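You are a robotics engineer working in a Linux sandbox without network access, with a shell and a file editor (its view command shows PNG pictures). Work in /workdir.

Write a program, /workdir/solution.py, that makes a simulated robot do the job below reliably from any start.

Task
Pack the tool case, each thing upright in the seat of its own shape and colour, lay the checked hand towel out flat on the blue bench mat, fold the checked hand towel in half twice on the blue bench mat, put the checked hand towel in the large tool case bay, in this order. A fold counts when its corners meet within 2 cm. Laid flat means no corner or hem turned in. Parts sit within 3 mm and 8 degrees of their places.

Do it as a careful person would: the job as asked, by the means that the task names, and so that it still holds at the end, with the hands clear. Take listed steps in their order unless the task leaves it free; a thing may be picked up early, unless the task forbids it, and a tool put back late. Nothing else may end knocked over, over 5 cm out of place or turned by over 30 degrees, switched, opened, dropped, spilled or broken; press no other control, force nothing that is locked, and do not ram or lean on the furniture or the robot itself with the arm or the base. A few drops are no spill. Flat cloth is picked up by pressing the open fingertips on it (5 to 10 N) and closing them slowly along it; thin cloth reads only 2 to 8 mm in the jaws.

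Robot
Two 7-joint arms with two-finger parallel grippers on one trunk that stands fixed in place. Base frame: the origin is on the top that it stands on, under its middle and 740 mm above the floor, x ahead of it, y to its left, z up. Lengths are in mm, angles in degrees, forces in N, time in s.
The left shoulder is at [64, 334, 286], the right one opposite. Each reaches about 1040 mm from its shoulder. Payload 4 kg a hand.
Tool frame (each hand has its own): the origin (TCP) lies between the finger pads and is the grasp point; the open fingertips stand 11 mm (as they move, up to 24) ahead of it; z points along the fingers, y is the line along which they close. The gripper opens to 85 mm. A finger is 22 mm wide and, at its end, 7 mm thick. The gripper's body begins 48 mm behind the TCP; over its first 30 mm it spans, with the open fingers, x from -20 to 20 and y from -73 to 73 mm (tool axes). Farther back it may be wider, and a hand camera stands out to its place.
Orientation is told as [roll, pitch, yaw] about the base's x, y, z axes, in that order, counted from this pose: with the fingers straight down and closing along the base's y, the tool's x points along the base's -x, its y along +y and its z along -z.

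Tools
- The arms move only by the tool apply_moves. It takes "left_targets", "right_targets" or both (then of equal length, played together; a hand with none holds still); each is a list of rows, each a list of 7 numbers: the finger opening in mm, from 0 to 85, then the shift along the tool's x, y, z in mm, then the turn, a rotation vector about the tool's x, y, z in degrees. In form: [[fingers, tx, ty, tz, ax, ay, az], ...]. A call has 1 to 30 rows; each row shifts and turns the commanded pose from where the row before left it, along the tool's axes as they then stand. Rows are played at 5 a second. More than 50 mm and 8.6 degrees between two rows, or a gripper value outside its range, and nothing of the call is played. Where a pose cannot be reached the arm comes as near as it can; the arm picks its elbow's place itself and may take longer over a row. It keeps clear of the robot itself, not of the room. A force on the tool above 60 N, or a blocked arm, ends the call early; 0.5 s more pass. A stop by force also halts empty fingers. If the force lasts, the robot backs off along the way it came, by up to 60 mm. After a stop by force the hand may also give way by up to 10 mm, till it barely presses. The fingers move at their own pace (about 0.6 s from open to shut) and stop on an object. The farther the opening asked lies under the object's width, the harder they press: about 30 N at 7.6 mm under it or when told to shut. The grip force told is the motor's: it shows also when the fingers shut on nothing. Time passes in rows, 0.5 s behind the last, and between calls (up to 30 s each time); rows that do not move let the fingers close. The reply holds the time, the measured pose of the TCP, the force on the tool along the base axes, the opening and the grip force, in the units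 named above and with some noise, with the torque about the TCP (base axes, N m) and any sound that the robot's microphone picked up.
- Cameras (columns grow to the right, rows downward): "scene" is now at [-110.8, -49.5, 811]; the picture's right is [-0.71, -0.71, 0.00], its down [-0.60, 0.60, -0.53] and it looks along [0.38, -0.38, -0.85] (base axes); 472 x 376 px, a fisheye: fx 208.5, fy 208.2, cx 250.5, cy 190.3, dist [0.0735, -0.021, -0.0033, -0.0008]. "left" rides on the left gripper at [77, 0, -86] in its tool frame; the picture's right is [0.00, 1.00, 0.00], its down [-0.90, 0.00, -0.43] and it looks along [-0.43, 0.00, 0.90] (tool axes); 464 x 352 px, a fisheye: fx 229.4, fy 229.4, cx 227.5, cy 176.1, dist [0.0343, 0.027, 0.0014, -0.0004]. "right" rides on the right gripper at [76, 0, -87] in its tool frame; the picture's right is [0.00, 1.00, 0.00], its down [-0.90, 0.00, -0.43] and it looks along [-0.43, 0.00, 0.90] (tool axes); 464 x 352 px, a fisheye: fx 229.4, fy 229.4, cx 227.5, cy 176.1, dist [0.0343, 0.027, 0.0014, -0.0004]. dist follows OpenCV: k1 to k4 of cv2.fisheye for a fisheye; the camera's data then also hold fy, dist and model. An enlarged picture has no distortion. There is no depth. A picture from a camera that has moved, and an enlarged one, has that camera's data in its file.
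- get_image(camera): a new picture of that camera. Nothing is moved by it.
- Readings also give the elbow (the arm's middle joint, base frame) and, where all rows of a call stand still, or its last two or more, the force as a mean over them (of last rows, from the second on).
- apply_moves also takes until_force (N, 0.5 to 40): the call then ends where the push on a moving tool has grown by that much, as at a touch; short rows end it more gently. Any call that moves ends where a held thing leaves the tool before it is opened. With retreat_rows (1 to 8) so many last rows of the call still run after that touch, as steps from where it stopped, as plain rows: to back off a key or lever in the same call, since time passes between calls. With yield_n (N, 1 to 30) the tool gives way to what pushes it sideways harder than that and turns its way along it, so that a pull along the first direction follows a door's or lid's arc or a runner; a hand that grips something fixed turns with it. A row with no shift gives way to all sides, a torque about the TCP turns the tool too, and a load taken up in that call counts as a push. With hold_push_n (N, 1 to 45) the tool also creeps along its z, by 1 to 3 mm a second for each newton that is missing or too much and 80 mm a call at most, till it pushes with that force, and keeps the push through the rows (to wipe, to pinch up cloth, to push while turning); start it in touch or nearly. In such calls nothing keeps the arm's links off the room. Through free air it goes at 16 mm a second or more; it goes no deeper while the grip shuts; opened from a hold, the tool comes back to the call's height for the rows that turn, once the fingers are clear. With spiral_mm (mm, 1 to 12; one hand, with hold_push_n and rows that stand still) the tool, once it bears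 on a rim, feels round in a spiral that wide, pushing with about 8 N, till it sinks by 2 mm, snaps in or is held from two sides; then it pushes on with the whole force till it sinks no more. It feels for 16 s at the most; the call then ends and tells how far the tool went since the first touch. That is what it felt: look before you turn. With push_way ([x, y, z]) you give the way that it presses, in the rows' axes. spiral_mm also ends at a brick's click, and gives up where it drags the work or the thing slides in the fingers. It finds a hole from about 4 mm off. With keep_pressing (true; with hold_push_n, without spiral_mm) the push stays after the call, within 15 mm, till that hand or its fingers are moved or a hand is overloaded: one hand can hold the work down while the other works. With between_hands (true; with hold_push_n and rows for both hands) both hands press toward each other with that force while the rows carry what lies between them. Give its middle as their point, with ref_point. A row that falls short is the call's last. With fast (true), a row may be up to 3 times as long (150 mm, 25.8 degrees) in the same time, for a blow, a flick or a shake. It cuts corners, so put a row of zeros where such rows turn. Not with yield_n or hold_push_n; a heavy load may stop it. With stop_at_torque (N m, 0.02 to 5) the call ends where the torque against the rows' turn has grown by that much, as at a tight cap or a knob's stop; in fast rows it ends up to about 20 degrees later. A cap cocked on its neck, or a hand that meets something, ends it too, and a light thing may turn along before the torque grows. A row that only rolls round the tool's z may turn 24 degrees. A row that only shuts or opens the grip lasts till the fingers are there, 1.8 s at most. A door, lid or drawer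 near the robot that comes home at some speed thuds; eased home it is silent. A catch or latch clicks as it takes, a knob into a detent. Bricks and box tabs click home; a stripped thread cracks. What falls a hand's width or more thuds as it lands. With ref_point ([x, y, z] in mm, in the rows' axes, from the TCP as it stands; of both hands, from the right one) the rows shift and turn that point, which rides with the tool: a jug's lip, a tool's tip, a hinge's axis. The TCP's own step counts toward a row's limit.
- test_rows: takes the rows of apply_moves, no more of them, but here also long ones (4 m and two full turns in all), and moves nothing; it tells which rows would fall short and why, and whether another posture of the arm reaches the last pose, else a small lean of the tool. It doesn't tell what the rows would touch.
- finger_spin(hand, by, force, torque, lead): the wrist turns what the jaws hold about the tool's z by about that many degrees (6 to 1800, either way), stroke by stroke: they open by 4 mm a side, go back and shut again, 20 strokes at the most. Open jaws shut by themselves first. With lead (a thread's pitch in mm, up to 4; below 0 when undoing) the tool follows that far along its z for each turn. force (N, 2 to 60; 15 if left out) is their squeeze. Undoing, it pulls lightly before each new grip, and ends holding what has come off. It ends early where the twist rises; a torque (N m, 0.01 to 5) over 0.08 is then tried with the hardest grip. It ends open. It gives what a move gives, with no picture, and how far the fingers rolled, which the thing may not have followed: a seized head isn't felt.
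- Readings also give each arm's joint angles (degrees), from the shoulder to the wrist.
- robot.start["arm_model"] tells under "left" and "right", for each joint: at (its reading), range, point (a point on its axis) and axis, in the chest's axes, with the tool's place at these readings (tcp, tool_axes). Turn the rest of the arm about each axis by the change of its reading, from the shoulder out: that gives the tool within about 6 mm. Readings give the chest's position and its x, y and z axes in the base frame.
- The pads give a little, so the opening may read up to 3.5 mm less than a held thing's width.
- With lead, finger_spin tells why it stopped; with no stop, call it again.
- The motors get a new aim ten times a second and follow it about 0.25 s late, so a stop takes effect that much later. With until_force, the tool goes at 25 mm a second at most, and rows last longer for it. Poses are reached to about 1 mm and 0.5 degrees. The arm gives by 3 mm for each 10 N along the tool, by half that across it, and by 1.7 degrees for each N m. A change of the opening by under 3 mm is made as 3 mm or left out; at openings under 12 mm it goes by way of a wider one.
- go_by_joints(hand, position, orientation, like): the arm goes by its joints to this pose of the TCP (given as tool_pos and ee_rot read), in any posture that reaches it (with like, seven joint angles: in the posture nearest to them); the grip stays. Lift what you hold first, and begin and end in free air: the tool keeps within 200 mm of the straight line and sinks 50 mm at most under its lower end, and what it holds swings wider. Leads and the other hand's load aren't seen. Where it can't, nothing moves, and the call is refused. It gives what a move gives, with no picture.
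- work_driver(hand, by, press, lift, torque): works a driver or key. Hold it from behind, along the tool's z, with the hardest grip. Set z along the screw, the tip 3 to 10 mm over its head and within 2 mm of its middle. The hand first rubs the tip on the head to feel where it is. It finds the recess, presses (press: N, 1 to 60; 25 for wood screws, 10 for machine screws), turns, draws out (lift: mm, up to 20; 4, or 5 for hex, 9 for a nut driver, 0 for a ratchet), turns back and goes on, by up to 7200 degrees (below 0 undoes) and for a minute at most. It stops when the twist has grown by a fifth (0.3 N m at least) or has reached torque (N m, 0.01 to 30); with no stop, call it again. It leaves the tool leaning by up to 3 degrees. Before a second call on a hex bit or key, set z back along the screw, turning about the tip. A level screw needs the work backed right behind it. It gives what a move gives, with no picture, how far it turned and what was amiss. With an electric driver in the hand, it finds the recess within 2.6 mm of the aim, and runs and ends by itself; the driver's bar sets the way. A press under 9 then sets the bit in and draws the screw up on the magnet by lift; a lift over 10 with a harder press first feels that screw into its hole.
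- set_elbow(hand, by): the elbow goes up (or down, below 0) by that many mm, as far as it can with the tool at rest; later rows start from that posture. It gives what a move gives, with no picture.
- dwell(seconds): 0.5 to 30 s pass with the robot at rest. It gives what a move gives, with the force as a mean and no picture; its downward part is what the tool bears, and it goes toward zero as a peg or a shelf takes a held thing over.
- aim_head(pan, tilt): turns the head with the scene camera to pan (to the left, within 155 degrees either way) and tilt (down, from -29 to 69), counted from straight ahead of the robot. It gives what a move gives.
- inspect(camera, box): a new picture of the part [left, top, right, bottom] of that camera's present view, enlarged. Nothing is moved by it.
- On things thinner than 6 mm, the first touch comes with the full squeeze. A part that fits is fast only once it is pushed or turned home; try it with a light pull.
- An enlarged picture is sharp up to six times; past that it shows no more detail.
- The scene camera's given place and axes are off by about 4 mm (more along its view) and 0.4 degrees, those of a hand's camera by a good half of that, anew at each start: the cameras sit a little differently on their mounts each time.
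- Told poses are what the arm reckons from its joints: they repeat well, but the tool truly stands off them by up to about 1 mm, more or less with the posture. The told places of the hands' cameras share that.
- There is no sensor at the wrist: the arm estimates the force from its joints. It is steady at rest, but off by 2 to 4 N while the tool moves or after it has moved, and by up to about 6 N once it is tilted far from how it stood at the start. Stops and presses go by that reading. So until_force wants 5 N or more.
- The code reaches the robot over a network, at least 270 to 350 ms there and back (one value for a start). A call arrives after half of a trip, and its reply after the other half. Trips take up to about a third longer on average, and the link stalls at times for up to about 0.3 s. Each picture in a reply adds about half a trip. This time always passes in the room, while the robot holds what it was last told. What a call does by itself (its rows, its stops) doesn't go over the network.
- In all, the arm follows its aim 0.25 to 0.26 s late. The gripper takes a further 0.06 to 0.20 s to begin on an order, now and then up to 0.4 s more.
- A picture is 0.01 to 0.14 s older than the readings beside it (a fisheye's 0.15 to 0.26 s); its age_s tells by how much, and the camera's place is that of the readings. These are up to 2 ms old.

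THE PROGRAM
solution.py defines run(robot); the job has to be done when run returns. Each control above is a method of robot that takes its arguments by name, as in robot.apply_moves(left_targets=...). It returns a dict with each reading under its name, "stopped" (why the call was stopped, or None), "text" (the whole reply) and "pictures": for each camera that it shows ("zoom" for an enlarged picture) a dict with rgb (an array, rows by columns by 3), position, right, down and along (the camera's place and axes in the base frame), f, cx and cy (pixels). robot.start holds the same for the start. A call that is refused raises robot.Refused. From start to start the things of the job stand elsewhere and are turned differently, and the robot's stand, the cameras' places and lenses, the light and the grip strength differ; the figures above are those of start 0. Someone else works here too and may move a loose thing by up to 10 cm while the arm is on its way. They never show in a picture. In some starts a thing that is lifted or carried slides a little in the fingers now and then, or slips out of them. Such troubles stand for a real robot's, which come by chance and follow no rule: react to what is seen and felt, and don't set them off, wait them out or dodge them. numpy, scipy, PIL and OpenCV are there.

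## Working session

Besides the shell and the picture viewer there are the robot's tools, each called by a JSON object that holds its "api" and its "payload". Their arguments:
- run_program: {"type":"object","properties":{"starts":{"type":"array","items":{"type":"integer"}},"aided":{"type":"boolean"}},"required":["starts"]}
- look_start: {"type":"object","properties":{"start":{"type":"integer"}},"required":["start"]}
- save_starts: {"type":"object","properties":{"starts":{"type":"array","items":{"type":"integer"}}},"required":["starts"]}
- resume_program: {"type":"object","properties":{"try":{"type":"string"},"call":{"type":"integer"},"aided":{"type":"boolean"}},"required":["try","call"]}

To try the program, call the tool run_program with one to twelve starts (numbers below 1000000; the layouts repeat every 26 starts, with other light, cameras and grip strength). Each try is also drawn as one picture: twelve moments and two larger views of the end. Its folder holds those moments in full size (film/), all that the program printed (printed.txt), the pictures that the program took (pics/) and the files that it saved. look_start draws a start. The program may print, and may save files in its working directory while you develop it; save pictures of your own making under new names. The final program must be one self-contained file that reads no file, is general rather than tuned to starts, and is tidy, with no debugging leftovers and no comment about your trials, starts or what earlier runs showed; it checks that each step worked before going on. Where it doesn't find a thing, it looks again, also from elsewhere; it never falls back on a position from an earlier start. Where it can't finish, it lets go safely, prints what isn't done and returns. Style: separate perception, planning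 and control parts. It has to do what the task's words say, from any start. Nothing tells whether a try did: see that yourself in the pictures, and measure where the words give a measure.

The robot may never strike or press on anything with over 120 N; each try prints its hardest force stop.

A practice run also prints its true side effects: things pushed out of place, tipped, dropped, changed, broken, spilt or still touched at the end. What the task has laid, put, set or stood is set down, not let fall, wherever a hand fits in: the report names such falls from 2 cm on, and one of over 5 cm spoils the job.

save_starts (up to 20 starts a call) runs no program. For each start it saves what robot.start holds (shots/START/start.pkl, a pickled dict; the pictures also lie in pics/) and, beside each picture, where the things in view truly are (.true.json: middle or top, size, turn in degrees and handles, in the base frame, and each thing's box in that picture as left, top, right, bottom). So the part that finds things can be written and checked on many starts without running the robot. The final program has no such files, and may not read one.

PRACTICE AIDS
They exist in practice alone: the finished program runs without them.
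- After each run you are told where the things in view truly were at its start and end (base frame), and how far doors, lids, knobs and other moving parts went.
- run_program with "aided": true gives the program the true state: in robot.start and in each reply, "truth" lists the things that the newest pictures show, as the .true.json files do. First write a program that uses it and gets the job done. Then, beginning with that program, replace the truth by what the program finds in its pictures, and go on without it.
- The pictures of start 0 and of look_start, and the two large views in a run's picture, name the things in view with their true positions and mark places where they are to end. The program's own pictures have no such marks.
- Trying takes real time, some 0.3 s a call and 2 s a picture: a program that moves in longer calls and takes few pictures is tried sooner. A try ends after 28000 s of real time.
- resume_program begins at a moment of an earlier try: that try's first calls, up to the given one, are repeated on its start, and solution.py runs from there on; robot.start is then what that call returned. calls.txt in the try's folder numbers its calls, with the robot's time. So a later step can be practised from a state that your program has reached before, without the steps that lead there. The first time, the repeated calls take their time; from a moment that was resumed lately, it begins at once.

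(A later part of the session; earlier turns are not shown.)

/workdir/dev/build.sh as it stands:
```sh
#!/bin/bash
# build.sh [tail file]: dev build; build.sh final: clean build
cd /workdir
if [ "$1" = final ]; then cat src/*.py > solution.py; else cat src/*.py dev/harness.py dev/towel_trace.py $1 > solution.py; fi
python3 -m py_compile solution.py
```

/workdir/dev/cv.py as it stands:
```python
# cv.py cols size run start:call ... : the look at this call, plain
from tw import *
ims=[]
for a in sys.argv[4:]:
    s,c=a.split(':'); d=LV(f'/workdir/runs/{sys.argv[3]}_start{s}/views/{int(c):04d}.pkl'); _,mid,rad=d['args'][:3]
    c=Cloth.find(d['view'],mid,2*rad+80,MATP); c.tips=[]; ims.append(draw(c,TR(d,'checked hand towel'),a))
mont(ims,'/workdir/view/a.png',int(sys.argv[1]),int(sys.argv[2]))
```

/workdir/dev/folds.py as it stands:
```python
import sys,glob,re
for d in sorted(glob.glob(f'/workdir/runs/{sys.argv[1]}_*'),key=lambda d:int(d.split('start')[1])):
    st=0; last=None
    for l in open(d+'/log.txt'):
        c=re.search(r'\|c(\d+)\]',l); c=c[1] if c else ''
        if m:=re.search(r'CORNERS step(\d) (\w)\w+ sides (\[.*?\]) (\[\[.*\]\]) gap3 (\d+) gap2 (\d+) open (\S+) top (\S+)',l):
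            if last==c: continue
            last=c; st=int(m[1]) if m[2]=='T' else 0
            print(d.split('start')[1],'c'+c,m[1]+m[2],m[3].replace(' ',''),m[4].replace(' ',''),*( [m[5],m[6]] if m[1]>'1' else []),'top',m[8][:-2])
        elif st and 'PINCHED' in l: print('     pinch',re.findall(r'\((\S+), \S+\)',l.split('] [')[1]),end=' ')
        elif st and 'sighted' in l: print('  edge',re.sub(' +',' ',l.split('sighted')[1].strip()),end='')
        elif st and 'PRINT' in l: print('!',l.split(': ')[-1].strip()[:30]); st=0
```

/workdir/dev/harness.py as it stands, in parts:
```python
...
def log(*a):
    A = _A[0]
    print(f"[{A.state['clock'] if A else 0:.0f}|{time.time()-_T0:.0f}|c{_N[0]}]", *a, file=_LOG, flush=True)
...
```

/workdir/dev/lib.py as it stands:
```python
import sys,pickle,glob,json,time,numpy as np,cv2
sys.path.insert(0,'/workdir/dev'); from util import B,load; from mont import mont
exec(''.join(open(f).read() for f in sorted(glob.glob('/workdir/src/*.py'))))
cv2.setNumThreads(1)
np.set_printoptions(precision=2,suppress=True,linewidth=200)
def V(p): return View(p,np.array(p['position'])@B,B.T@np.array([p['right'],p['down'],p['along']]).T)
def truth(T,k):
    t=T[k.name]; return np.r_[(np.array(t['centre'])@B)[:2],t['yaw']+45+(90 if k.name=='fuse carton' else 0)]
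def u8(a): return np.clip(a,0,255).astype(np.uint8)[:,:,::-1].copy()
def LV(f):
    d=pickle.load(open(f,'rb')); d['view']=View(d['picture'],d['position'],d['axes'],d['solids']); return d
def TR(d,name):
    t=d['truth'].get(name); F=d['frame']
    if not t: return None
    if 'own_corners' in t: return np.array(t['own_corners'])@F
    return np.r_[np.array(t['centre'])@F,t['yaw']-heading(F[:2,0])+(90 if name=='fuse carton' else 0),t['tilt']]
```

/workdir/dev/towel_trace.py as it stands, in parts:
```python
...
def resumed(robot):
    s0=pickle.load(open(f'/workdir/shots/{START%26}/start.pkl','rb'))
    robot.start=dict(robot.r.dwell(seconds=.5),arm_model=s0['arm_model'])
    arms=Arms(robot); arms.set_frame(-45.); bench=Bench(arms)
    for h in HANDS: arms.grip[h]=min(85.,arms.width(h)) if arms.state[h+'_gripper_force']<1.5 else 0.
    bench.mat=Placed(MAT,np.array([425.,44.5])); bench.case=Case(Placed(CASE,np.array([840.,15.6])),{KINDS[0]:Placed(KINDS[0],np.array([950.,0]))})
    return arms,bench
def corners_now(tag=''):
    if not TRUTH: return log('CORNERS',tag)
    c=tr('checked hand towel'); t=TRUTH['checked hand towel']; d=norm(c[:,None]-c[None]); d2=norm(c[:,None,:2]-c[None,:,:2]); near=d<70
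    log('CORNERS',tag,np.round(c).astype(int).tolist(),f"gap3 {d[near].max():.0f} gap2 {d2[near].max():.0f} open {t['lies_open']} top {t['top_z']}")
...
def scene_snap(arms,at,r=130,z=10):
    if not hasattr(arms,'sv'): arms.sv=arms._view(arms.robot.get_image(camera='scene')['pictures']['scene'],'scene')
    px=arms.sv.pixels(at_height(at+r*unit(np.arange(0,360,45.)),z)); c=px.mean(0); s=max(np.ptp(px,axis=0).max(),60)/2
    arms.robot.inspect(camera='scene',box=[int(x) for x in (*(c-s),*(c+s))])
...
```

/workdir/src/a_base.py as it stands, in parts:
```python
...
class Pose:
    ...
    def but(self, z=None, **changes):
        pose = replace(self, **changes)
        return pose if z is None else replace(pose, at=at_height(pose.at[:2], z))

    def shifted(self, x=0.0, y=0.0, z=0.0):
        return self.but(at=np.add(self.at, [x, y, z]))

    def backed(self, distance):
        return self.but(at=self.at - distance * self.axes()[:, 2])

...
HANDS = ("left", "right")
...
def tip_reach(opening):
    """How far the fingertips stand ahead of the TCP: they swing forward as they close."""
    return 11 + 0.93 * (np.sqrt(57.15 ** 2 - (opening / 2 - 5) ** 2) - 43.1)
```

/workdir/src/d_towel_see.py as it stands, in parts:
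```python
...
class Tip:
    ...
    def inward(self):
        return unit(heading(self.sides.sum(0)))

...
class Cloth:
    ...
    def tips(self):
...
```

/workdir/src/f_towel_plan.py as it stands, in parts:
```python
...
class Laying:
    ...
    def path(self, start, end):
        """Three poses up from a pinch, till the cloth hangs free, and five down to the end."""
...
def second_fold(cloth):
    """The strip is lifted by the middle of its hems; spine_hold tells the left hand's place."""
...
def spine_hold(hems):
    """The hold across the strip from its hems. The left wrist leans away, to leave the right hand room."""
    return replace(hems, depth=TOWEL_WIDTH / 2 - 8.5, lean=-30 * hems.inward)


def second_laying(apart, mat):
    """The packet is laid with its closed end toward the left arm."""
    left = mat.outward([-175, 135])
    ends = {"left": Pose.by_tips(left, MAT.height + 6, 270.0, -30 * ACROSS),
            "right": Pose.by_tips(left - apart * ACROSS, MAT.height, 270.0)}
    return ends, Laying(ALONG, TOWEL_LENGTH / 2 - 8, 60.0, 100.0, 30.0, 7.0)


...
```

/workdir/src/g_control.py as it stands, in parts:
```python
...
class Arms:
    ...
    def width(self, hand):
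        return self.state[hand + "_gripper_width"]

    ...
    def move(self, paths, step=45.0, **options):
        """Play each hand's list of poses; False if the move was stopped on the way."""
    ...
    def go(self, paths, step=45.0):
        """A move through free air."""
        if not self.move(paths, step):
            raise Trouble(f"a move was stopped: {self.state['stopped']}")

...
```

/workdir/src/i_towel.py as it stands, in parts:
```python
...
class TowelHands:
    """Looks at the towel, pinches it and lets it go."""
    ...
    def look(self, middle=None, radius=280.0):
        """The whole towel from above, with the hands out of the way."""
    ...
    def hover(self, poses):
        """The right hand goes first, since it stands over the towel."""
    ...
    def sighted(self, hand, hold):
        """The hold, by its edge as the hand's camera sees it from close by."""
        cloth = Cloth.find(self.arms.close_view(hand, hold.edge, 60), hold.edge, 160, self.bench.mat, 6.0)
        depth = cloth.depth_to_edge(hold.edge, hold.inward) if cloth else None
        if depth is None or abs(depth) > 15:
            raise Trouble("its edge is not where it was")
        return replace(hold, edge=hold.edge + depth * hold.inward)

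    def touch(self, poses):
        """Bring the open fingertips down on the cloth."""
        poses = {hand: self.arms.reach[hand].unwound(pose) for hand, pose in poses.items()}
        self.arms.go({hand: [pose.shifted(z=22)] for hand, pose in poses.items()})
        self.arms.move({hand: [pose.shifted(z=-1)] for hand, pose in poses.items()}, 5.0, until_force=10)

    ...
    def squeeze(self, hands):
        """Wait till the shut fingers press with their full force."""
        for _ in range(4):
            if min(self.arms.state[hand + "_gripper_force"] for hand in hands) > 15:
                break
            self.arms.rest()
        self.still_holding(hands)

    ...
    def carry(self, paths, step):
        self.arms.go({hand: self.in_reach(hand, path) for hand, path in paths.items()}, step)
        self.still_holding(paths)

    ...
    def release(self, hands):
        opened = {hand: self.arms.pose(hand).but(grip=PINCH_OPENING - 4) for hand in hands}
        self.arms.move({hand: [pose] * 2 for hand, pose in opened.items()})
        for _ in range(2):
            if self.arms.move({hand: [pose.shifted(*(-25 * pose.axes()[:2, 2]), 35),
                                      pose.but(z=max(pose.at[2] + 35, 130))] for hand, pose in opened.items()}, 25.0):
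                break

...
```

```bash
cd /workdir; ls runs | awk -F_ '{print $1}' | uniq -c | awk '{printf "%s:%s ",$2,$1}'; echo; grep -n "^def \|^class \|\"\"\"" dev/xfold.py dev/xm.py dev/x1.py dev/xlib.py dev/tail_x.py | cut -c1-200; python3 dev/folds.py 098 | cut -c1-260
```

```text
002:1 004:1 006:1 007:1 008:1 009:1 010:1 011:1 012:1 013:1 014:6 015:1 016:2 017:1 018:6 019:12 020:6 021:6 022:1 023:1 024:1 025:1 026:1 027:1 028:1 029:1 030:1 031:1 032:1 033:1 034:1 035:1 036:1 037:1 038:1 039:1 040:1 041:1 042:1 043:1 044:1 045:1 046:1 047:1 048:1 049:1 050:1 051:1 052:1 053:1 054:1 055:1 056:1 057:1 058:1 059:1 060:1 061:1 062:1 063:1 064:1 065:1 066:1 067:1 068:1 069:1 070:1 071:1 072:1 073:1 074:12 075:1 076:1 077:1 078:1 079:1 080:1 081:1 082:1 083:1 084:1 085:1 086:1 087:1 088:1 089:1 090:1 091:1 092:1 093:1 094:1 095:1 096:1 097:12 098:12 
dev/xfold.py:1:def snap(arms,tag,at=None,r=130,z=10):
dev/xfold.py:6:def mfold(H,pinches,ends,trailing,drop,tag,snaps=True):
dev/xfold.py:18:def edge_pose(H,h,p,body,lean,flip=0):
dev/xfold.py:21:def scoop(H,poses,inward,share=1.,f=7):
dev/xfold.py:30:def unscoop(H,hands,outward,extra,press):
dev/xfold.py:37:def efold(H,pinches,ends,body,L,tag,lean=0,share=0,flip=0,back=22,extra=0,press=0,look=None):
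dev/xfold.py:67:def leaned(H,h,at,psi,lean,o,z):
dev/xfold.py:70:def tipped(at,z,psi,lean):
dev/xfold.py:72:def offs(tag,t,r):
dev/xfold.py:75:def hanglay(H,C,psi,floor,pitch,back,extra,tag,ang=33,hang=235,low=8):
dev/xfold.py:85:def straightlay(H,C,psi,t,floor,back,extra,tag,hang=180,low=8,jog=0):
dev/xfold.py:93:def tipview(arms,h,tag):
dev/xfold.py:95:def edge_at(H,h,at,body,z=7.):
dev/xfold.py:97:def scoop_pose(H,h,edge,body,psi,o,out,lean,side=0.):
dev/xfold.py:100:def scoop2(H,poses,body,f=7,views=False,share=1.):
dev/xfold.py:115:def jaw(tip,psi,lean,o,side):
dev/xfold.py:116:    """pose whose finger on the given horizontal side (vector) has the tip of its pad at tip"""
dev/xfold.py:119:def arch(H,h,edge,body,psi,o,g,lean=3,f=8):
dev/xfold.py:124:def turnover(H,h,tip,t,psi,L,lean0,lean1,end,tag,o=50):
dev/xfold.py:138:def from_axes(at,z,y,o,h,arms):
dev/xfold.py:143:def push_case(H):
dev/xfold.py:145:def rolled(H,h,tip,t,lean,roll,o):
dev/xfold.py:146:    """fingers point along -t, lower pad tip at tip, rolled about t"""
dev/xfold.py:150:def carry(H,h,tip,t,lean0,lean1,end,tag,arc=.72):
dev/xfold.py:160:def unscoop2(H,hands,outward,o,press=4):
dev/xfold.py:167:def efold2(H,hands,ends,body,L,o,tag):
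dev/xfold.py:168:    """hands hold; ends: where the edge points under each hand are to lie"""
dev/xfold.py:182:def stow(H,h,body0,body1,far,L,o,tag,floor=5):
dev/xfold.py:183:    """far: where the far side is to lie; L: length of the packet along body"""
dev/xfold.py:192:def side_view(H,at,psi,r=110,z=10):
dev/xm.py:1:def tip_pose(at,z,psi,lean=np.zeros(2),grip=0.):
dev/xm.py:4:def tips_of(p): return p.at+tip_reach(p.grip)*p.axes()[:,2]
dev/xm.py:5:def lay(F,held,ends,trail,H,drag,floor=3,low=4,snap=None,step=20.,lead=30,ramp=100,above=10,dip=25):
dev/xm.py:6:    """held: hand->(psi,lean,dz); ends: hand->xy of the tips at the end; H: hanging length"""
dev/xm.py:15:def let_go(F,hands,o=36):
dev/xm.py:19:def edge_fix(F,h,at,inward,z=6.):
dev/xm.py:21:def mfold1(F,c,inset=9,o=40,drag=35,snap=None,end=177):
dev/xm.py:31:def firm_pinch(arms,poses,f):
dev/xm.py:40:def mfold2(F,c,inset=7,os=54,oh=54,drag=60,snap=None,side=30,ov=13,dz=0,slack=0,e=np.array([250.,180]),f=22,way=1,hang=188,mid=None):
dev/xm.py:55:def stow(F,c,o=50,inset=60,snap=None,lead=15,low=9,endv=70,hang=160,back=45):
dev/xm.py:70:def stow2(F,c,o=72,inset=50,snap=None,lead=15,low=14,endv=-28,hang=148,rel=40):
dev/xm.py:85:def unpinch(arms,h,o,f):
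dev/xm.py:90:def stow3(F,c,o=72,inset=50,snap=None,f=26,margin=16,endv=-30,hang=125,ro=72,rf=18):
dev/xm.py:105:def pull(F,at,way,dist,psi,o=72,f=12,floor=5):
dev/xm.py:110:def stow4(F,c,o=72,inset=58,snap=None,lead=5,low=14,endv=-70,hang=148,rel=40,dist=45):
dev/x1.py:1:def tip_pose(at,z,psi,lean=np.zeros(2),grip=0.):
dev/x1.py:4:def tips_of(p): return p.at+tip_reach(p.grip)*p.axes()[:,2]
dev/x1.py:5:def lay(F,held,ends,trail,H,drag,floor=3,low=4,snap=None,step=20.,lead=30,ramp=100,above=10,dip=25):
dev/x1.py:6:    """held: hand->(psi,lean,dz); ends: hand->xy of the tips at the end; H: hanging length"""
dev/x1.py:15:def let_go(F,hands,o=36):
dev/x1.py:19:def edge_fix(F,h,at,inward,z=6.):
dev/x1.py:21:def mfold1(F,c,inset=9,o=40,drag=35,snap=None,end=177):
dev/x1.py:31:def firm_pinch(arms,poses,f):
dev/x1.py:40:def mfold2(F,c,inset=7,os=54,oh=54,drag=60,snap=None,side=30,ov=13,dz=0,slack=0,e=np.array([250.,180]),f=22,way=1,hang=188,mid=None):
dev/x1.py:55:def stow(F,c,o=50,inset=60,snap=None,lead=15,low=9,endv=70,hang=160,back=45):
dev/x1.py:70:def stow2(F,c,o=72,inset=50,snap=None,lead=15,low=14,endv=-28,hang=148,rel=40):
dev/x1.py:85:def unpinch(arms,h,o,f):
dev/x1.py:90:def stow3(F,c,o=72,inset=50,snap=None,f=26,margin=16,endv=-30,hang=125,ro=72,rf=18):
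dev/x1.py:105:def pull(F,at,way,dist,psi,o=72,f=12,floor=5):
dev/x1.py:110:def stow4(F,c,o=72,inset=58,snap=None,lead=5,low=14,endv=-70,hang=148,rel=40,dist=45):
dev/x1.py:127:def dev(robot):
dev/xlib.py:7:def axes(q):
dev/xlib.py:9:def Q(u,v,z,psi,lu=0,lv=0,g=85): return np.array([u,v,z,psi,lu,lv,g],float)
dev/xlib.py:10:def f0(a): return np.round(np.array(a,float),1).tolist()
dev/xlib.py:11:class X:
dev/xlib.py:75:def ext(w):
dev/xlib.py:78:def pinch(x,poses,w=40,surf=3,push=7):
dev/xlib.py:85:def release(x,hands,w=45,up=80):
dev/xlib.py:87:def pinch(x,poses,w=36,surf=3,push=7,seq=(.5,0,0)):
dev/xlib.py:91:def look(x):
dev/xlib.py:93:def pinch(x,poses,w=36,surf=3,push=7,seq=(0,0,0)):
dev/xlib.py:96:def arc(p,n,W,psi,lean=25,z1=30,top=.44):
dev/tail_x.py:1:def snap(arms,tag,at=None,r=130,z=10):
dev/tail_x.py:6:def mfold(H,pinches,ends,trailing,drop,tag,snaps=True):
dev/tail_x.py:18:def edge_pose(H,h,p,body,lean,flip=0):
dev/tail_x.py:21:def scoop(H,poses,inward,share=1.,f=7):
dev/tail_x.py:30:def unscoop(H,hands,outward,extra,press):
dev/tail_x.py:37:def efold(H,pinches,ends,body,L,tag,lean=0,share=0,flip=0,back=22,extra=0,press=0,look=None):
dev/tail_x.py:67:def leaned(H,h,at,psi,lean,o,z):
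dev/tail_x.py:70:def tipped(at,z,psi,lean):
dev/tail_x.py:72:def offs(tag,t,r):
dev/tail_x.py:75:def hanglay(H,C,psi,floor,pitch,back,extra,tag,ang=33,hang=235,low=8):
dev/tail_x.py:85:def straightlay(H,C,psi,t,floor,back,extra,tag,hang=180,low=8,jog=0):
dev/tail_x.py:93:def tipview(arms,h,tag):
dev/tail_x.py:95:def edge_at(H,h,at,body,z=7.):
dev/tail_x.py:97:def scoop_pose(H,h,edge,body,psi,o,out,lean,side=0.):
dev/tail_x.py:100:def scoop2(H,poses,body,f=7,views=False,share=1.):
dev/tail_x.py:115:def jaw(tip,psi,lean,o,side):
dev/tail_x.py:116:    """pose whose finger on the given horizontal side (vector) has the tip of its pad at tip"""
dev/tail_x.py:119:def arch(H,h,edge,body,psi,o,g,lean=3,f=8):
dev/tail_x.py:124:def turnover(H,h,tip,t,psi,L,lean0,lean1,end,tag,o=50):
dev/tail_x.py:138:def from_axes(at,z,y,o,h,arms):
dev/tail_x.py:143:def push_case(H):
dev/tail_x.py:145:def rolled(H,h,tip,t,lean,roll,o):
dev/tail_x.py:146:    """fingers point along -t, lower pad tip at tip, rolled about t"""
dev/tail_x.py:150:def carry(H,h,tip,t,lean0,lean1,end,tag,arc=.72):
dev/tail_x.py:160:def unscoop2(H,hands,outward,o,press=4):
dev/tail_x.py:167:def efold2(H,hands,ends,body,L,o,tag):
dev/tail_x.py:168:    """hands hold; ends: where the edge points under each hand are to lie"""
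dev/tail_x.py:182:def stow(H,h,body0,body1,far,L,o,tag,floor=5):
dev/tail_x.py:183:    """far: where the far side is to lie; L: length of the packet along body"""
dev/tail_x.py:192:def side_view(H,at,psi,r=110,z=10):
dev/tail_x.py:196:def arch_clamp(H,corner,t,w,a=72,alean=38,blean=33,close=48,depth=20,views=True):
dev/tail_x.py:197:    """corner: hem-side corner of the end that faces +t; w points toward the hems"""
dev/tail_x.py:218:def dev(robot):
0 c193 1T [377,275,393,264] [[617,184,4],[612,-81,4],[228,-67,30],[225,188,4]] top 30
  edge <fold_lengthwise left [[617, 184, 4], [612, -81, 4], [228, -67, 30], [225, 188, 4]] open 0.96 top 30.0  edge [231.9 63.2]  edge <fold_lengthwise right [[617, 184, 4], [612, -81, 4], [228, -67, 30], [225, 188, 4]] open 0.96 top 30.0  edge [615.9 54.7]   
0 c248 1T [391,276,392,273] [[625,196,4],[625,-77,4],[229,-75,7],[241,200,4]] top 12
  edge <fold_lengthwise left [[625, 196, 4], [625, -77, 4], [229, -75, 7], [241, 200, 4]] open 1.0 top 12.0  edge [235.2 62.9]  edge <fold_lengthwise right [[625, 196, 4], [625, -77, 4], [229, -75, 7], [241, 200, 4]] open 1.0 top 12.0  edge [624.7 60.4]     pi
1 c133 1T [384,273,387,274] [[224,-72,4],[232,200,4],[622,193,4],[619,-77,4]] top 10
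  edge <fold_lengthwise left [[224, -72, 4], [232, 200, 4], [622, 193, 4], [619, -77, 4]] open 0.99 top 10.0  edge [226.9 64.2]  edge <fold_lengthwise right [[224, -72, 4], [232, 200, 4], [622, 193, 4], [619, -77, 4]] open 0.99 top 10.0  edge [618.6 59.2]     
1 c179 1T [378,273,391,270] [[235,-84,4],[229,185,4],[625,183,4],[619,-84,4]] top 14
  edge <fold_lengthwise left [[235, -84, 4], [229, 185, 4], [625, 183, 4], [619, -84, 4]] open 0.99 top 14.0  edge [228.7 55. ]  edge <fold_lengthwise right [[235, -84, 4], [229, 185, 4], [625, 183, 4], [619, -84, 4]] open 0.99 top 14.0  edge [617.8 51. ]     
  edge <fold_across right [[228, 57, 7], [234, 64, 6], [625, 55, 6], [625, 50, 4]] open 0.51 top 27.0  edge [426.1 45.7]     pinch ['2.7', '2.7'] 1 c229 3F [229,152,202,131] [[421,68,9],[455,121,4],[460,114,7],[431,73,9]] 63 63 top 33
2 c190 1T [389,276,388,275] [[624,206,4],[628,-67,4],[231,-73,4],[230,200,4]] top 11
  edge <fold_lengthwise left [[624, 206, 4], [628, -67, 4], [231, -73, 4], [230, 200, 4]] open 1.0 top 11.0  edge [229.2 62.2]  edge <fold_lengthwise right [[624, 206, 4], [628, -67, 4], [231, -73, 4], [230, 200, 4]] open 1.0 top 11.0  edge [626.8 67.7]     pi
  edge <fold_across right [[618, 65, 4], [620, 59, 4], [222, 68, 4], [223, 92, 7]] open 0.5 top 31.0  edge [420.4 58.6]     pinch ['3.5', '5.2'] 2 c239 3T [214,141,203,140] [[443,77,6],[430,62,4],[420,58,4],[425,102,4]] 45 45 top 35
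  edge <stow right [[443, 77, 6], [430, 62, 4], [420, 58, 4], [425, 102, 4]] open 0.27 top 35.0  edge [234.8 103.6]     pinch ['11.2'] 2 c257 4F [134,194,134,190] [[696,-75,13],[693,-58,11],[679,-54,28],[690,-73,6]] 31 27 top 44
3 c161 1T [388,274,391,275] [[223,-72,4],[224,196,4],[617,200,4],[616,-72,4]] top 12
  edge <fold_lengthwise left [[223, -72, 4], [224, 196, 4], [617, 200, 4], [616, -72, 4]] open 1.0 top 12.0  edge [222.9 63.1]  edge <fold_lengthwise right [[223, -72, 4], [224, 196, 4], [617, 200, 4], [616, -72, 4]] open 1.0 top 12.0  edge [617.5 63.4]     pi
  edge <fold_across right [[232, 68, 4], [231, 88, 7], [627, 95, 8], [623, 79, 4]] open 0.49 top 35.0  edge [426.7 67.1]     pinch ['3.2', '2.4'] 3 c201 3F [202,169,223,135] [[425,58,5],[434,152,4],[465,126,7],[427,66,5]] 40 40 top 34
3 c263 1T [380,266,392,273] [[620,190,4],[619,-58,4],[233,-67,4],[226,185,4]] top 21
  edge <fold_lengthwise left [[620, 190, 4], [619, -58, 4], [233, -67, 4], [226, 185, 4]] open 0.95 top 21.0  edge [228.2 57.8]  edge <fold_lengthwise right [[620, 190, 4], [619, -58, 4], [233, -67, 4], [226, 185, 4]] open 0.95 top 21.0  edge [617.6 58.8]     
4 c120 1T [375,272,394,269] [[629,186,7],[605,-79,18],[236,-79,14],[233,190,4]] top 20
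  edge <fold_lengthwise left [[629, 186, 7], [605, -79, 18], [236, -79, 14], [233, 190, 4]] open 0.96 top 20.0  edge [232.1 58.4]  edge <fold_lengthwise right [[629, 186, 7], [605, -79, 18], [236, -79, 14], [233, 190, 4]] open 0.96 top 20.0  edge [621.9 54.2] 
4 c175 1T [387,275,389,274] [[628,200,4],[618,-67,16],[231,-72,9],[234,199,4]] top 16
  edge <fold_lengthwise left [[628, 200, 4], [618, -67, 16], [231, -72, 9], [234, 199, 4]] open 1.0 top 16.0  edge [234.4 62.6]  edge <fold_lengthwise right [[628, 200, 4], [618, -67, 16], [231, -72, 9], [234, 199, 4]] open 1.0 top 16.0  edge [624.3 65.7]     
  edge <fold_across right [[617, 61, 4], [608, 59, 17], [219, 78, 11], [223, 96, 5]] open 0.5 top 31.0  edge [418.6 61.8]     pinch ['4.1', '6.8'] 4 c223 3T [204,139,204,139] [[436,67,5],[425,69,21],[423,66,4],[433,78,4]] 21 15 top 25
  edge <stow right [[436, 67, 5], [425, 69, 21], [423, 66, 4], [433, 78, 4]] open 0.26 top 25.0  edge [234.3 118.5]     pinch ['13.6'] 4 c241 4T [130,195,135,195] [[687,-69,11],[694,-49,25],[685,-73,6],[689,-70,8]] 32 25 top 32
! [477|863|c241] PRINT 4 10
5 c137 1T [382,272,389,271] [[230,-75,4],[220,196,4],[610,202,4],[618,-71,4]] top 12
  edge <fold_lengthwise left [[230, -75, 4], [220, 196, 4], [610, 202, 4], [618, -71, 4]] open 1.0 top 12.0  edge [223. 63.6]  edge <fold_lengthwise right [[230, -75, 4], [220, 196, 4], [610, 202, 4], [618, -71, 4]] open 1.0 top 12.0  edge [612.8 66. ]     pin
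  edge <fold_across right [[233, 60, 6], [228, 67, 4], [619, 67, 4], [622, 60, 4]] open 0.52 top 18.0  edge [425.5 59.6]     pinch ['7.2', '7.2'] 5 c186 3F [194,176,230,130] [[421,66,4],[466,153,4],[471,153,5],[432,69,4]] 11 11 top 34
6 c145 1T [389,274,392,275] [[227,-72,4],[231,195,4],[623,195,4],[621,-79,4]] top 11
  edge <fold_lengthwise left [[227, -72, 4], [231, 195, 4], [623, 195, 4], [621, -79, 4]] open 1.0 top 11.0  edge [228.8 63.1]  edge <fold_lengthwise right [[227, -72, 4], [231, 195, 4], [623, 195, 4], [621, -79, 4]] open 1.0 top 11.0  edge [623.2 60. ]     pi
  edge <fold_across right [[229, 68, 4], [228, 89, 4], [623, 59, 4], [626, 52, 4]] open 0.51 top 32.0  edge [427.8 53.1]     pinch ['6.0', '3.9'] 6 c194 3F [220,157,205,134] [[422,69,4],[434,168,4],[466,126,4],[439,76,4]] 56 56 top 34
6 c294 1T [392,275,392,272] [[623,198,4],[621,-77,4],[227,-73,4],[234,200,4]] top 12
! [564|920|c294] PRINT 'enough'
7 c118 1T [390,261,383,268] [[218,-56,4],[249,207,5],[635,151,5],[603,-88,4]] top 20
  edge <fold_lengthwise left [[218, -56, 4], [249, 207, 5], [635, 151, 5], [603, -88, 4]] open 0.96 top 20.0  edge [230.6 77.1]  edge <fold_lengthwise right [[218, -56, 4], [249, 207, 5], [635, 151, 5], [603, -88, 4]] open 0.96 top 20.0  edge [621.1 24.5]     
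  edge <fold_across right [[241, 52, 5], [238, 56, 4], [632, 97, 4], [630, 81, 4]] open 0.5 top 35.0  edge [435.3 58.4]     pinch ['3.1', '6.1'] 7 c167 3F [214,134,220,137] [[423,77,4],[451,113,4],[461,136,6],[426,82,4]] 64 64 top 37
8 c265 1T [385,274,388,272] [[622,-73,4],[613,201,4],[223,200,4],[235,-72,11]] top 14
  edge <fold_lengthwise left [[622, -73, 4], [613, 201, 4], [223, 200, 4], [235, -72, 11]] open 1.0 top 14.0  edge [230.9 63.7]  edge <fold_lengthwise right [[622, -73, 4], [613, 201, 4], [223, 200, 4], [235, -72, 11]] open 1.0 top 14.0  edge [621.7 67.1]     
8 c307 1T [387,271,388,275] [[620,-86,5],[616,184,4],[224,187,4],[230,-85,5]] top 15
! [592|1012|c307] PRINT 'enough'
9 c108 1T [375,267,385,265] [[239,-66,4],[234,187,6],[628,177,4],[609,-73,4]] top 22
  edge <fold_lengthwise left [[239, -66, 4], [234, 187, 6], [628, 177, 4], [609, -73, 4]] open 0.93 top 22.0  edge [236.6 62. ]  edge <fold_lengthwise right [[239, -66, 4], [234, 187, 6], [628, 177, 4], [609, -73, 4]] open 0.93 top 22.0  edge [616.4 51.4]     
9 c130 1T [394,254,381,270] [[227,-68,4],[242,191,7],[630,166,4],[619,-82,6]] top 18
  edge <fold_lengthwise left [[227, -68, 4], [242, 191, 7], [630, 166, 4], [619, -82, 6]] open 0.94 top 18.0  edge [235.4 62.9]  edge <fold_lengthwise right [[227, -68, 4], [242, 191, 7], [630, 166, 4], [619, -82, 6]] open 0.94 top 18.0  edge [620.9 41.9]     
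  edge <fold_across right [[229, 57, 4], [229, 64, 4], [623, 70, 6], [625, 61, 4]] open 0.52 top 21.0  edge [426.8 53.7]     pinch ['3.5', '4.5'] 9 c178 3T [200,139,201,140] [[418,59,6],[432,78,6],[432,68,9],[432,63,9]] 23 23 top 28
  edge <stow right [[418, 59, 6], [432, 78, 6], [432, 68, 9], [432, 63, 9]] open 0.26 top 28.0  edge [235.1 115.8]     pinch ['8.3'] 9 c196 4T [130,191,131,191] [[701,-63,7],[712,-62,10],[698,-59,10],[700,-56,12]] 14 14 top 30
! [390|758|c196] PRINT 4 8
11 c165 1T [388,275,388,272] [[628,198,9],[625,-74,5],[230,-73,4],[241,193,23]] top 23
  edge <fold_lengthwise left [[628, 198, 9], [625, -74, 5], [230, -73, 4], [241, 193, 23]] open 1.0 top 23.0  edge [235. 62.6]  edge <fold_lengthwise right [[628, 198, 9], [625, -74, 5], [230, -73, 4], [241, 193, 23]] open 1.0 top 23.0  edge [627.7 64.2]     p
  edge <fold_across right [[619, 63, 6], [616, 57, 7], [219, 79, 4], [223, 91, 4]] open 0.52 top 29.0  edge [420.5 63.3]     pinch ['4.0', '2.5'] 11 c213 3F [215,160,205,134] [[469,136,7],[431,69,5],[429,67,4],[464,149,4]] 14 13 top 34
```

```bash
cd /workdir; cat dev/tw.py; grep -n -A40 "c161\]" runs/098_start5/log.txt | cut -c1-330 | head -50; cd dev; python3 cv.py 3 460 098 5:161 5:186 11:213
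```

```text
from lib import *
MATP=Placed(MAT,np.array([425.,44.5]))
def draw(c,truth=None,label='',extra=()):
    p=c.plan; im=u8(p.rgb); px=lambda a:tuple(np.round((np.array(a)[:2]-p.corner)/p.step).astype(int).tolist())
    cv2.polylines(im,[np.round((c.outline-p.corner)/p.step).astype(np.int32)],True,(0,255,0),1)
    if truth is not None:
        for t in truth: cv2.circle(im,px(p.where(t[None,:2],t[2:3])[0]),5,(255,0,255),2)
    for t in c.tips:
        for s,h in zip(t.sides,t.hems): cv2.line(im,px(t.at),px(t.at+40*s),(0,int(255*h),int(255*h)),2)
    for e in extra: cv2.drawMarker(im,px(e),(255,255,0),cv2.MARKER_CROSS,12,2)
    lo,hi=np.maximum(np.array(px(c.outline.min(0)-30)),0),np.array(px(c.outline.max(0)+30)); im=np.ascontiguousarray(im[lo[1]:hi[1],lo[0]:hi[0]][::-1])
    for t in c.tips:
        x,y=np.array(px(t.at-12*t.inward))-lo; cv2.putText(im,f'{t.sure*9.99:.0f}',(int(x)-5,int(im.shape[0]-y)+5),0,.6,(0,0,0),2)
    cv2.putText(im,f'{label} {c.spread:.2f}'+('' if c.whole else ' CUT'),(2,14),0,.5,(255,255,255),3);cv2.putText(im,f'{label} {c.spread:.2f}'+('' if c.whole else ' CUT'),(2,14),0,.5,(0,0,0),1)
    return im
if __name__=='__main__':
    ims=[]
    for f in ['runs/011_start0/pics/087_zoom','runs/010_start0/pics/063_zoom','runs/010_start0/pics/085_zoom','runs/013_start0/pics/123_zoom','runs/009_start0/pics/042_zoom','runs/009_start0/pics/059_zoom']:
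        t=time.time(); c=Cloth.find(V(load(f)),np.array([420.,120]),620,MATP); c.tips; print(time.time()-t,rectangle(c.outline)); ims.append(draw(c))
    mont(ims,'view/a.png',3,480)
135:[301|438|c161] view look<<module> right [[233, 60, 6], [228, 67, 4], [619, 67, 4], [622, 60, 4]] open 0.52 top 18.0
136:[301|438|c161]   look spread 0.50 flat False rect [424.4 129.7 402.  139.4  -0.4]
137:[301|438|c161] CORNERS step2 True sides [390, 137, 393, 137] [[233, 60, 6], [228, 67, 4], [619, 67, 4], [622, 60, 4]] gap3 8 gap2 8 open 0.52 top 18.0
138-[304|439|c162] hover<fold_across r [425.9  74.1 115.6 269.4  -0.1   0.1  54. ] e[ 0.3 -0.5  0.6 -0.1] w54.4 gf0.0 F[-2.7  2.7  1. ] j[5, 19, -13, 128, 7, 34, 22] el-93 
139-[306|440|c163] elbow tuck [ 32.  -6.  -7. 108.  -1.  78.   6.] [ 55.  -7.  13. 109.   1.  78.   2.] [ 69.  294.4 329.7 180.3   0.1  -0.2  36. ]
140-[310|443|c164] hover<fold_across l [427.2 209.  115.2 269.7  -0.3 -30.1  54. ] e[ 0.3  0.4 -0.5  0.3] w54.0 gf0.0 F[ 0.1 -0.1 -0.5] j[46, 56, 22, 62, -48, 78, -60] el274 
141-[311|445|c166] view sighted<fold_across right [[233, 60, 6], [228, 67, 4], [619, 67, 4], [622, 60, 4]] open 0.52 top 18.0
142-[311|445|c166]   sighted [425.5  59.6]
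143-[313|446|c167] touch<gather l [427.  195.9  49.5 269.5  -0.4 -30.1  54. ] e[ 0.2 -0.7 -0.3 -0. ] w54.0 gf0.1 F[0.8 0.4 0.2] j[47, 61, 19, 65, -50, 71, -57] el270 r [425.3  72.2  46.9 269.5  -0.3  -0.5  54. ] e[-0.3 -0.4 -0.1  0. ] w54.4 gf0.1 F[-1.6  0.2  2.4] j[9, 29, -8, 132, 12, 20, 17] el-28 
144-[315|449|c168] touch<gather l [426.6 197.4  27.3 269.6  -0.2 -30.   54. ] e[-0.1  0.8  0.5  0.1] w54.0 gf0.1 F[-1.1 -0.1  1.4] j[46, 63, 19, 65, -51, 69, -56] el273 r [426.   73.2  25.7 269.4   0.    0.2  54. ] e[ 0.4  0.6  1.7 -0.1] w54.7 gf1.1 F[-4.3 -1.1  7.2] j[10, 33, -6, 133, 13, 14, 16] el-6 
145-[317|453|c169] gather<fold_across l [430.  195.5  25.4 269.6   0.1 -29.6  54. ] e[ 3.3 -1.9 -1.9 -0. ] w57.6 gf6.1 F[-2.3  7.3 19.2] j[47, 63, 19, 65, -50, 69, -56] el270 r [426.6  73.4  24.6 269.4  -0.2   0.3  54. ] e[ 0.6  0.1 -1.1  0. ] w57.2 gf5.2 F[-4.2 -3.  20.7] j[10, 33, -6, 133, 13, 14, 16] el-6 
146-[326|485|c170] gather<fold_across l [435.6 191.1  30.2 269.2   1.6 -29.7   0. ] e[ 5.7 -6.4  1.2 -0.4] w7.6 gf10.4 F[ 4.   3.6 22.6] j[47, 62, 18, 65, -51, 67, -55] el269 r [427.   74.8  29.6 269.1   0.4   0.7   0. ] e[ 0.5  1.5  0.9 -0.3] w7.6 gf4.5 F[-1.2 -1.6 21.9] j[11, 32, -6, 133, 13, 14, 16] el-9 
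147-[328|490|c171] gather<fold_across l [433.8 190.3  30.3 269.2   1.2 -29.7   0. ] e[-1.8 -0.9 -5.4  0.1] w7.2 gf10.3 F[ 4.   2.3 16.4] j[47, 62, 18, 65, -51, 68, -56] el269 r [426.6  74.7  29.8 269.1   0.3   0.5   0. ] e[-0.4 -0.1 -5.3  0. ] w7.2 gf3.5 F[-0.1 -0.3  9.2] j[11, 32, -6, 133, 13, 14, 16] el-9 
148-[333|510|c175] PINCHED [(7.2, 10.3), (7.2, 3.5)] [(7.2, 10.1), (7.2, 2.7)]
149-[337|524|c176] carry<lay l [515.1 192.4 226.4 270.1   4.5 -30.9   0. ] e[ -1.6  -2.  -16.8   0.1] w3.6 gf2.3 F[-0.4 -0.2 -0.9] j[42, 63, 18, 26, -48, 94, -81] el299 r [516.3  78.  237.8 270.3  -0.2  -0.1   0. ] e[-0.4 -0.8 -2.6  0.3] w2.3 gf21.7 F[-1.4  0.7  0.5] j[-8, 12, -13, 106, 3, 62, 39] el-141 
150-[341|540|c178] carry<lay l [390.6 194.5 193.2 270.2  14.8 -29.7   0. ] e[-0.2  0.3  0.8  0.2] w3.6 gf2.1 F[ 0.6  0.  -0.4] j[48, 37, 18, 88, -52, 59, -50] el267 r [390.8  79.4 188.7 270.1  15.    0.    0. ] e[ 0.3  0.6 -0.8  0.1] w2.3 gf21.5 F[ 0.4  0.7 -0.6] j[18, 7, -21, 127, 24, 47, -10] el-149 
151-[344|554|c179] carry<lay l [238.  194.5  33.1 269.9  30.1 -29.8   0. ] e[ 1.2  0.7 -0.5 -0.1] w4.0 gf3.2 F[-0.1 -0.3 -0.2] j[40, 47, 12, 137, -121, 51, 43] el307 r [236.6  79.3  31.2 269.9  30.   -0.4   0. ] e[ 0.4  0.5  0.5 -0.1] w2.3 gf21.9 F[-1.   4.5  1. ] j[68, 42, -17, 128, 52, 46, -86] el70 
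152-[346|560|c180] release<lay l [238.2 194.5  33.4 269.8  30.1 -29.9  36. ] e[ 0.2 -0.1  0.3 -0.1] w36.7 gf0.1 F[0.7 1.1 2. ] j[40, 47, 12, 137, -120, 51, 43] el306 r [236.5  79.2  31.4 269.8  30.   -0.3  36. ] e[-0.1 -0.1  0.2 -0. ] w37.3 gf0.0 F[-2.   4.7  3.9] j[68, 42, -17, 128, 52, 46, -86] el70 
153-[348|565|c181] release<lay l [237.4 194.5 129.5 269.9  30.1 -29.8  36. ] e[-0.6 -0.1 -0.5 -0. ] w36.0 gf0.0 F[ 0.5 -0.5 -0.6] j[39, 28, 9, 136, -101, 40, 19] el303 r [236.2  78.7 129.7 269.9  29.8  -0.2  36. ] e[-0.4 -0.6 -0.3  0.1] w36.4 gf0.1 F[-1.3  1.6  0.1] j[62, 27, -24, 124, 39, 59, -70] el-10 
154-[352|568|c182] park<look l [ 68.3 296.6 329.8 180.    0.2  -0.4  36. ] e[-0.2  1.1 -0.2 -0. ] w36.0 gf0.0 F[-0.4 -0.   0.1] j[51, -7, 10, 109, 1, 78, 4] el286 
155-[357|571|c184] go_to_look<look r [301.4 131.1 340.6 179.9   0.1   0.4  36. ] e[ 0.1  0.5  0.6 -0.1] w36.4 gf0.0 F[-2.6  0.9  2.2] j[34, 2, -7, 99, 0, 79, -86] el-180 
156-[358|573|c186] view look<<module> right [[421, 66, 4], [466, 153, 4], [471, 153, 5], [432, 69, 4]] open 0.29 top 34.0
157-[358|573|c186]   look spread 0.29 flat False rect [350.6 147.8 239.1 167.6   1.7]
158-[358|573|c186] CORNERS step3 False sides [194, 176, 230, 130] [[421, 66, 4], [466, 153, 4], [471, 153, 5], [432, 69, 4]] gap3 11 gap2 11 open 0.29 top 34.0
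159-[358|573|c186] CORNERS step2 False sides [194, 176, 230, 130] [[421, 66, 4], [466, 153, 4], [471, 153, 5], [432, 69, 4]] gap3 11 gap2 11 open 0.29 top 34.0
160-[358|574|c187]   plan corner worth 1.34 [409.8  81. ] s1.0 dtrue 2 body [-0.7  0.7]
161-[364|577|c188] hover<step r [409.3  79.3 116.9 362.4   0.1   0.   40. ] e[-0.5 -1.7 -0.3  0.2] w39.6 gf0.2 F[-1.4  1.6  1.1] j[5, 18, -17, 128, 10, 34, 108] el-94 
162-[366|580|c190] view correction<step right [[421, 66, 4], [466, 153, 4], [471, 153, 5], [432, 69, 4]] open 0.29 top 34.0
163-[366|580|c190]   correction [-0.1  1.1]
164-[368|581|c191] touch<pinch r [409.5  82.3  48.8 362.1  -0.1  -0.2  40. ] e[-0.2  0.2 -0.4 -0.1] w39.6 gf0.0 F[-4.1  0.7  2.8] j[10, 29, -11, 132, 16, 20, 102] el-25 
165-[369|583|c192] touch<pinch r [410.7  82.7  28.1 362.1   0.    0.   40. ] e[ 1.   0.5  1.9 -0.1] w39.6 gf0.8 F[-1.6  0.4  9.1] j[12, 33, -9, 133, 18, 15, 100] el-3 
166-[372|591|c193] pinch<step r [410.9  84.2  29.7 362.2   0.1   0.4   0. ] e[0.2 1.5 1.6 0.1] w5.6 gf22.1 F[0.2 2.8 7.3] j[12, 32, -9, 133, 18, 15, 100] el-5 
167-[372|591|c193] PINCHED [(5.6, 22.1)] [(5.6, 22.1)]
168-[381|622|c195] carry<lay r [768.6 202.7 525.1 237.4  20.1  15.7   0. ] e[ 0.8  1.2 -4.1  0.2] w4.9 gf21.5 F[-1.2  2.3  0.9] j[-6, 33, 3, 25, -2, 96, 19] el-49 
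169-[384|630|c197] carry<lay r [748.2 197.3 504.8 237.   15.6  12.8   0. ] e[-0.1 -0.1  0.6 -0.1] w4.9 gf21.3 F[-1.7  3.4  1.2] j[-5, 34, 2, 26, -2, 100, 18] el-44 
170-[390|651|c198] carry<lay r [193.1  79.5  31.3 237.1   0.2   0.3   0. ] e[-0.2  0.1  0.4 -0.1] w4.9 gf21.6 F[-0.1 -0.7  1.5] j[58, 31, -6, 137, 14, 13, -64] el20 
171-[391|655|c199] release<lay r [193.1  79.6  31.2 237.1   0.    0.2  36. ] e[ 0.1  0.1 -0.1  0. ] w35.6 gf0.0 F[-0.7 -0.6  1.1] j[58, 31, -6, 137, 14, 13, -64] el21 
172-[393|659|c200] release<lay r [192.9  79.9 130.4 237.1   0.1   0.3  36. ] e[-0.1  0.4  0.4  0. ] w35.6 gf0.1 F[-2.4  2.   0. ] j[50, 14, -14, 130, 6, 36, -57] el-89 
173-[396|662|c202] go_to_look<look r [426.9  74.1 340.4 270.2  -0.2  -0.2  36. ] e[0.1 1.1 0.4 0.2] w35.6 gf0.1 F[0.8 0.4 0.3] j[18, 0, 3, 101, 0, 80, 30] el-196 
174-[398|664|c204] view look<<module> right [[176, 79, 3], [274, 24, 4], [281, 29, 7], [170, 70, 6]] open 0.23 top 70.0
175-[398|664|c204]   look spread 0.21 flat False rect [277.7  98.2 197.  140.9  42.9]
176-[398|665|c205]   plan corner worth 1.10 [295.2 188. ] s0.8 dtrue 182 body [-0. -1.]
177-[401|667|c206] hover<step r [295.6 189.4 116.8 221.5   0.3   0.1  40. ] e[ 0.4  1.4 -0.4 -0.2] w38.9 gf0.1 F[-0.7 -0.3  2.3] j[42, 25, -1, 115, 1, 40, -46] el-13 
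```

View /workdir/view/a.png

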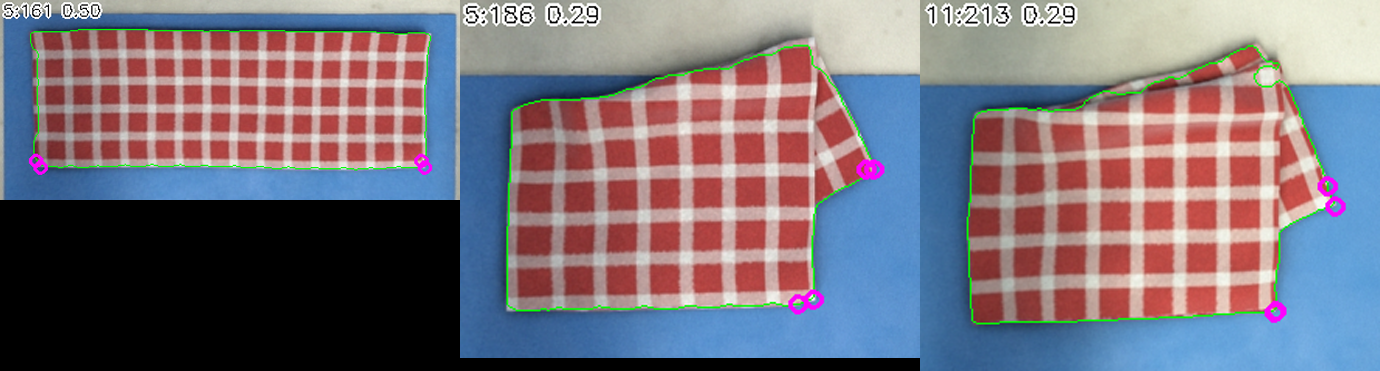

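```bash
cd /workdir; cat src/e_plan.py | sed -n 1,110p; cat > dev/t_f2.py <<'EOF'
def widths(tag,arms): log('W',tag,[(arms.width(h),arms.state[h+'_gripper_force']) for h in HANDS],[arms.pose(h).tips().round().tolist() for h in HANDS])
def gather2(H,poses,push,step=4.,inward={},last=12):
    arms,rows=H.arms,{}
    H.touch(poses)
    arms.move({h:[arms.pose(h)]*4 for h in poses},hold_push_n=push,keep_pressing=True)
    for h in poses:
        pose=arms.pose(h); n=int(max(p.grip for p in poses.values())/step)-2
        rows[h]=[pose.backed(tip_reach(g)-tip_reach(pose.grip)).shifted(*(inward.get(h,np.zeros(2))*(pose.grip-g)/2)).but(grip=g) for g in np.linspace(pose.grip,last,n)]
        rows[h]+=[rows[h][-1].but(grip=0)]*3
    arms.move(rows,hold_push_n=push); widths('closed',arms)
    arms.go({h:[arms.pose(h).shifted(z=push/4)]*3 for h in poses}); widths('eased',arms)
    arms.go({h:[arms.pose(h).shifted(z=8)]*3 for h in poses}); widths('up8',arms)
def fold2(H,c,o=76,push=22,depth=16,step=4.):
    arms=H.arms; hems=replace(second_fold(c),depth=depth,opening=o)
    H.hover({"left":spine_hold(hems).pose().shifted(*(-35*hems.inward),10),"right":hems.pose()})
    hems=H.sighted("right",hems)
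    gather2(H,{"left":spine_hold(hems).pose(),"right":hems.pose()},push,step)
    apart=(arms.pose("left").tips()-arms.pose("right").tips())[:2]@hems.inward
    ends,laying=second_laying(apart,H.bench.mat); laying=replace(laying,drag=50.)
    paths={h:laying.path(arms.pose(h),e) for h,e in ends.items()}
    H.carry({h:p[:3] for h,p in paths.items()},20.); widths('top',arms)
    scene_snap(arms,np.array([480.,130]),150,110)
    H.carry({h:p[3:6] for h,p in paths.items()},14.); H.carry({h:p[6:] for h,p in paths.items()},20.); H.release(ends)
def dev(robot):
    arms,bench=resumed(robot); H=TowelHands(bench)
    c=H.look(np.array([425.,130]),220.); corners_now('strip')
    fold2(H,c)
    c=H.look(np.array([330.,130]),140.); corners_now('packet')
EOF
dev/build.sh dev/t_f2.py
```

```text
# =============================================================================
# Planning: reach, room for the fingers, and grips on the parts
# =============================================================================

class Reach:
    """A quick guess of what an arm reaches, from its shoulder, its links and its wrist."""

    def __init__(self, model, chest_position, chest_axes):
        points = np.array(model["point"], float)
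        self.shoulder = chest_position + chest_axes @ np.r_[points[0, :2], points[1, 2]]
        self.hand_length = norm(np.array(model["tcp"]) - points[5])
        upper, fore = norm(points[3] - points[1]), norm(points[5] - points[3])
        self.longest = upper + fore
        self.shortest = np.sqrt(upper ** 2 + fore ** 2 + 2 * upper * fore * unit(model["range"][3][1])[0])

    def wrist(self, pose):
        return pose.backed(self.hand_length).at - self.shoulder

    def spare(self, pose):
        """How far the wrist stays from the nearest and farthest that it can be."""
        distance = norm(self.wrist(pose))
        return min(distance - self.shortest, self.longest - distance)

    def winding(self, pose):
        """The last joint's angle, about; it stops short of half a turn either way."""
        return pose.psi - 180 - heading(self.wrist(pose))

    def unwound(self, pose):
        return pose.but(psi=pose.psi - 360 * np.round(self.winding(pose) / 360))

    def eased(self, pose, spare=25.0):
        """The pose with as little more lean as brings it well into reach."""
        outward = unit(heading(pose.at[:2] - self.shoulder[:2]))
        far = norm(self.wrist(pose)) > (self.shortest + self.longest) / 2
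        for lean in np.arange(0.0, 50.0, 2.0):
            eased = pose.but(lean=pose.lean + outward * (lean if far else -lean))
            if self.spare(eased) >= spare:
                break
        return eased


@lru_cache(maxsize=64)
def hand_solids(opening):
    """Points round each pad, each finger's links, the gripper's body and the camera, in the tool's axes."""
    def finger(side, rises):
        return np.array([(x * (11 if rise < 35 else 20), side * (opening / 2 + out), tip_reach(opening) - rise)
                         for rise in rises for x in (-1, 0, 1) for out in (0, np.interp(rise, (15, 48), (7.5, 31)))])

    def across(*places):
        return np.array([(x, y, z) for x, z in places for y in (-35, 0, 35)], float)

    return ([finger(side, rises) for side in (-1, 1) for rises in ((0, 8, 15), (15, 23, 31, 40, 48, 62))]
            + [across((-20, -48), (20, -48), (-38, -80), (38, -80)), across((60, -70), (92, -80))])


def clearance(pose, things):
    """The least gap between the hand and upright things, and between its body and the bench."""
    local = np.vstack(hand_solids(pose.grip))
    points = pose.at + local @ pose.axes().T
    least = points[local[:, 2] < -20, 2].min() - MAT.height - 5
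    for thing in things:
        beside, above = thing.beyond(points[:, :2]), points[:, 2] - thing.foot - thing.kind.height
        least = min(least, np.maximum(beside, above).min())
    return least


@dataclass(eq=False)
class Grip:
    """A way to take a part: the hand's pose at it, open, and the part's width between the fingers."""
    part: Placed
    pose: Pose
    width: float
    cost: float = 0.0

    def holding(self):
        return self.pose.but(grip=self.width - 10.0)

    def at(self, place, turn):
        """The holding pose that stands the part on a place, turned by that much."""
        return self.holding().carried(at_height(self.part.at, self.part.foot),
                                      at_height(place.at, place.foot), turn)

    def moved_to(self, part):
        turn = 0.0 if part.kind.round else wrap(part.yaw - self.part.yaw, 180)
        return replace(self, part=part, pose=self.at(part, turn).but(grip=self.pose.grip))


@dataclass(eq=False)
class Transfer:
    """A grip, and the place and turn with which the part is set down."""
    grip: Grip
    place: Placed
    turn: float
    cost: float
    seated: bool

    def pose(self):
        return self.grip.at(self.place, self.turn)


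def tight(gap, wanted):
    return max(0.0, wanted - gap) / wanted


def arm_cost(reach, pose):
    """What speaks against a pose; infinite where the arm would not get there."""
    spare, winding = min(reach.spare(pose), reach.spare(pose.shifted(z=50))), abs(reach.winding(pose))
    if spare < 5 or winding > 168:
```

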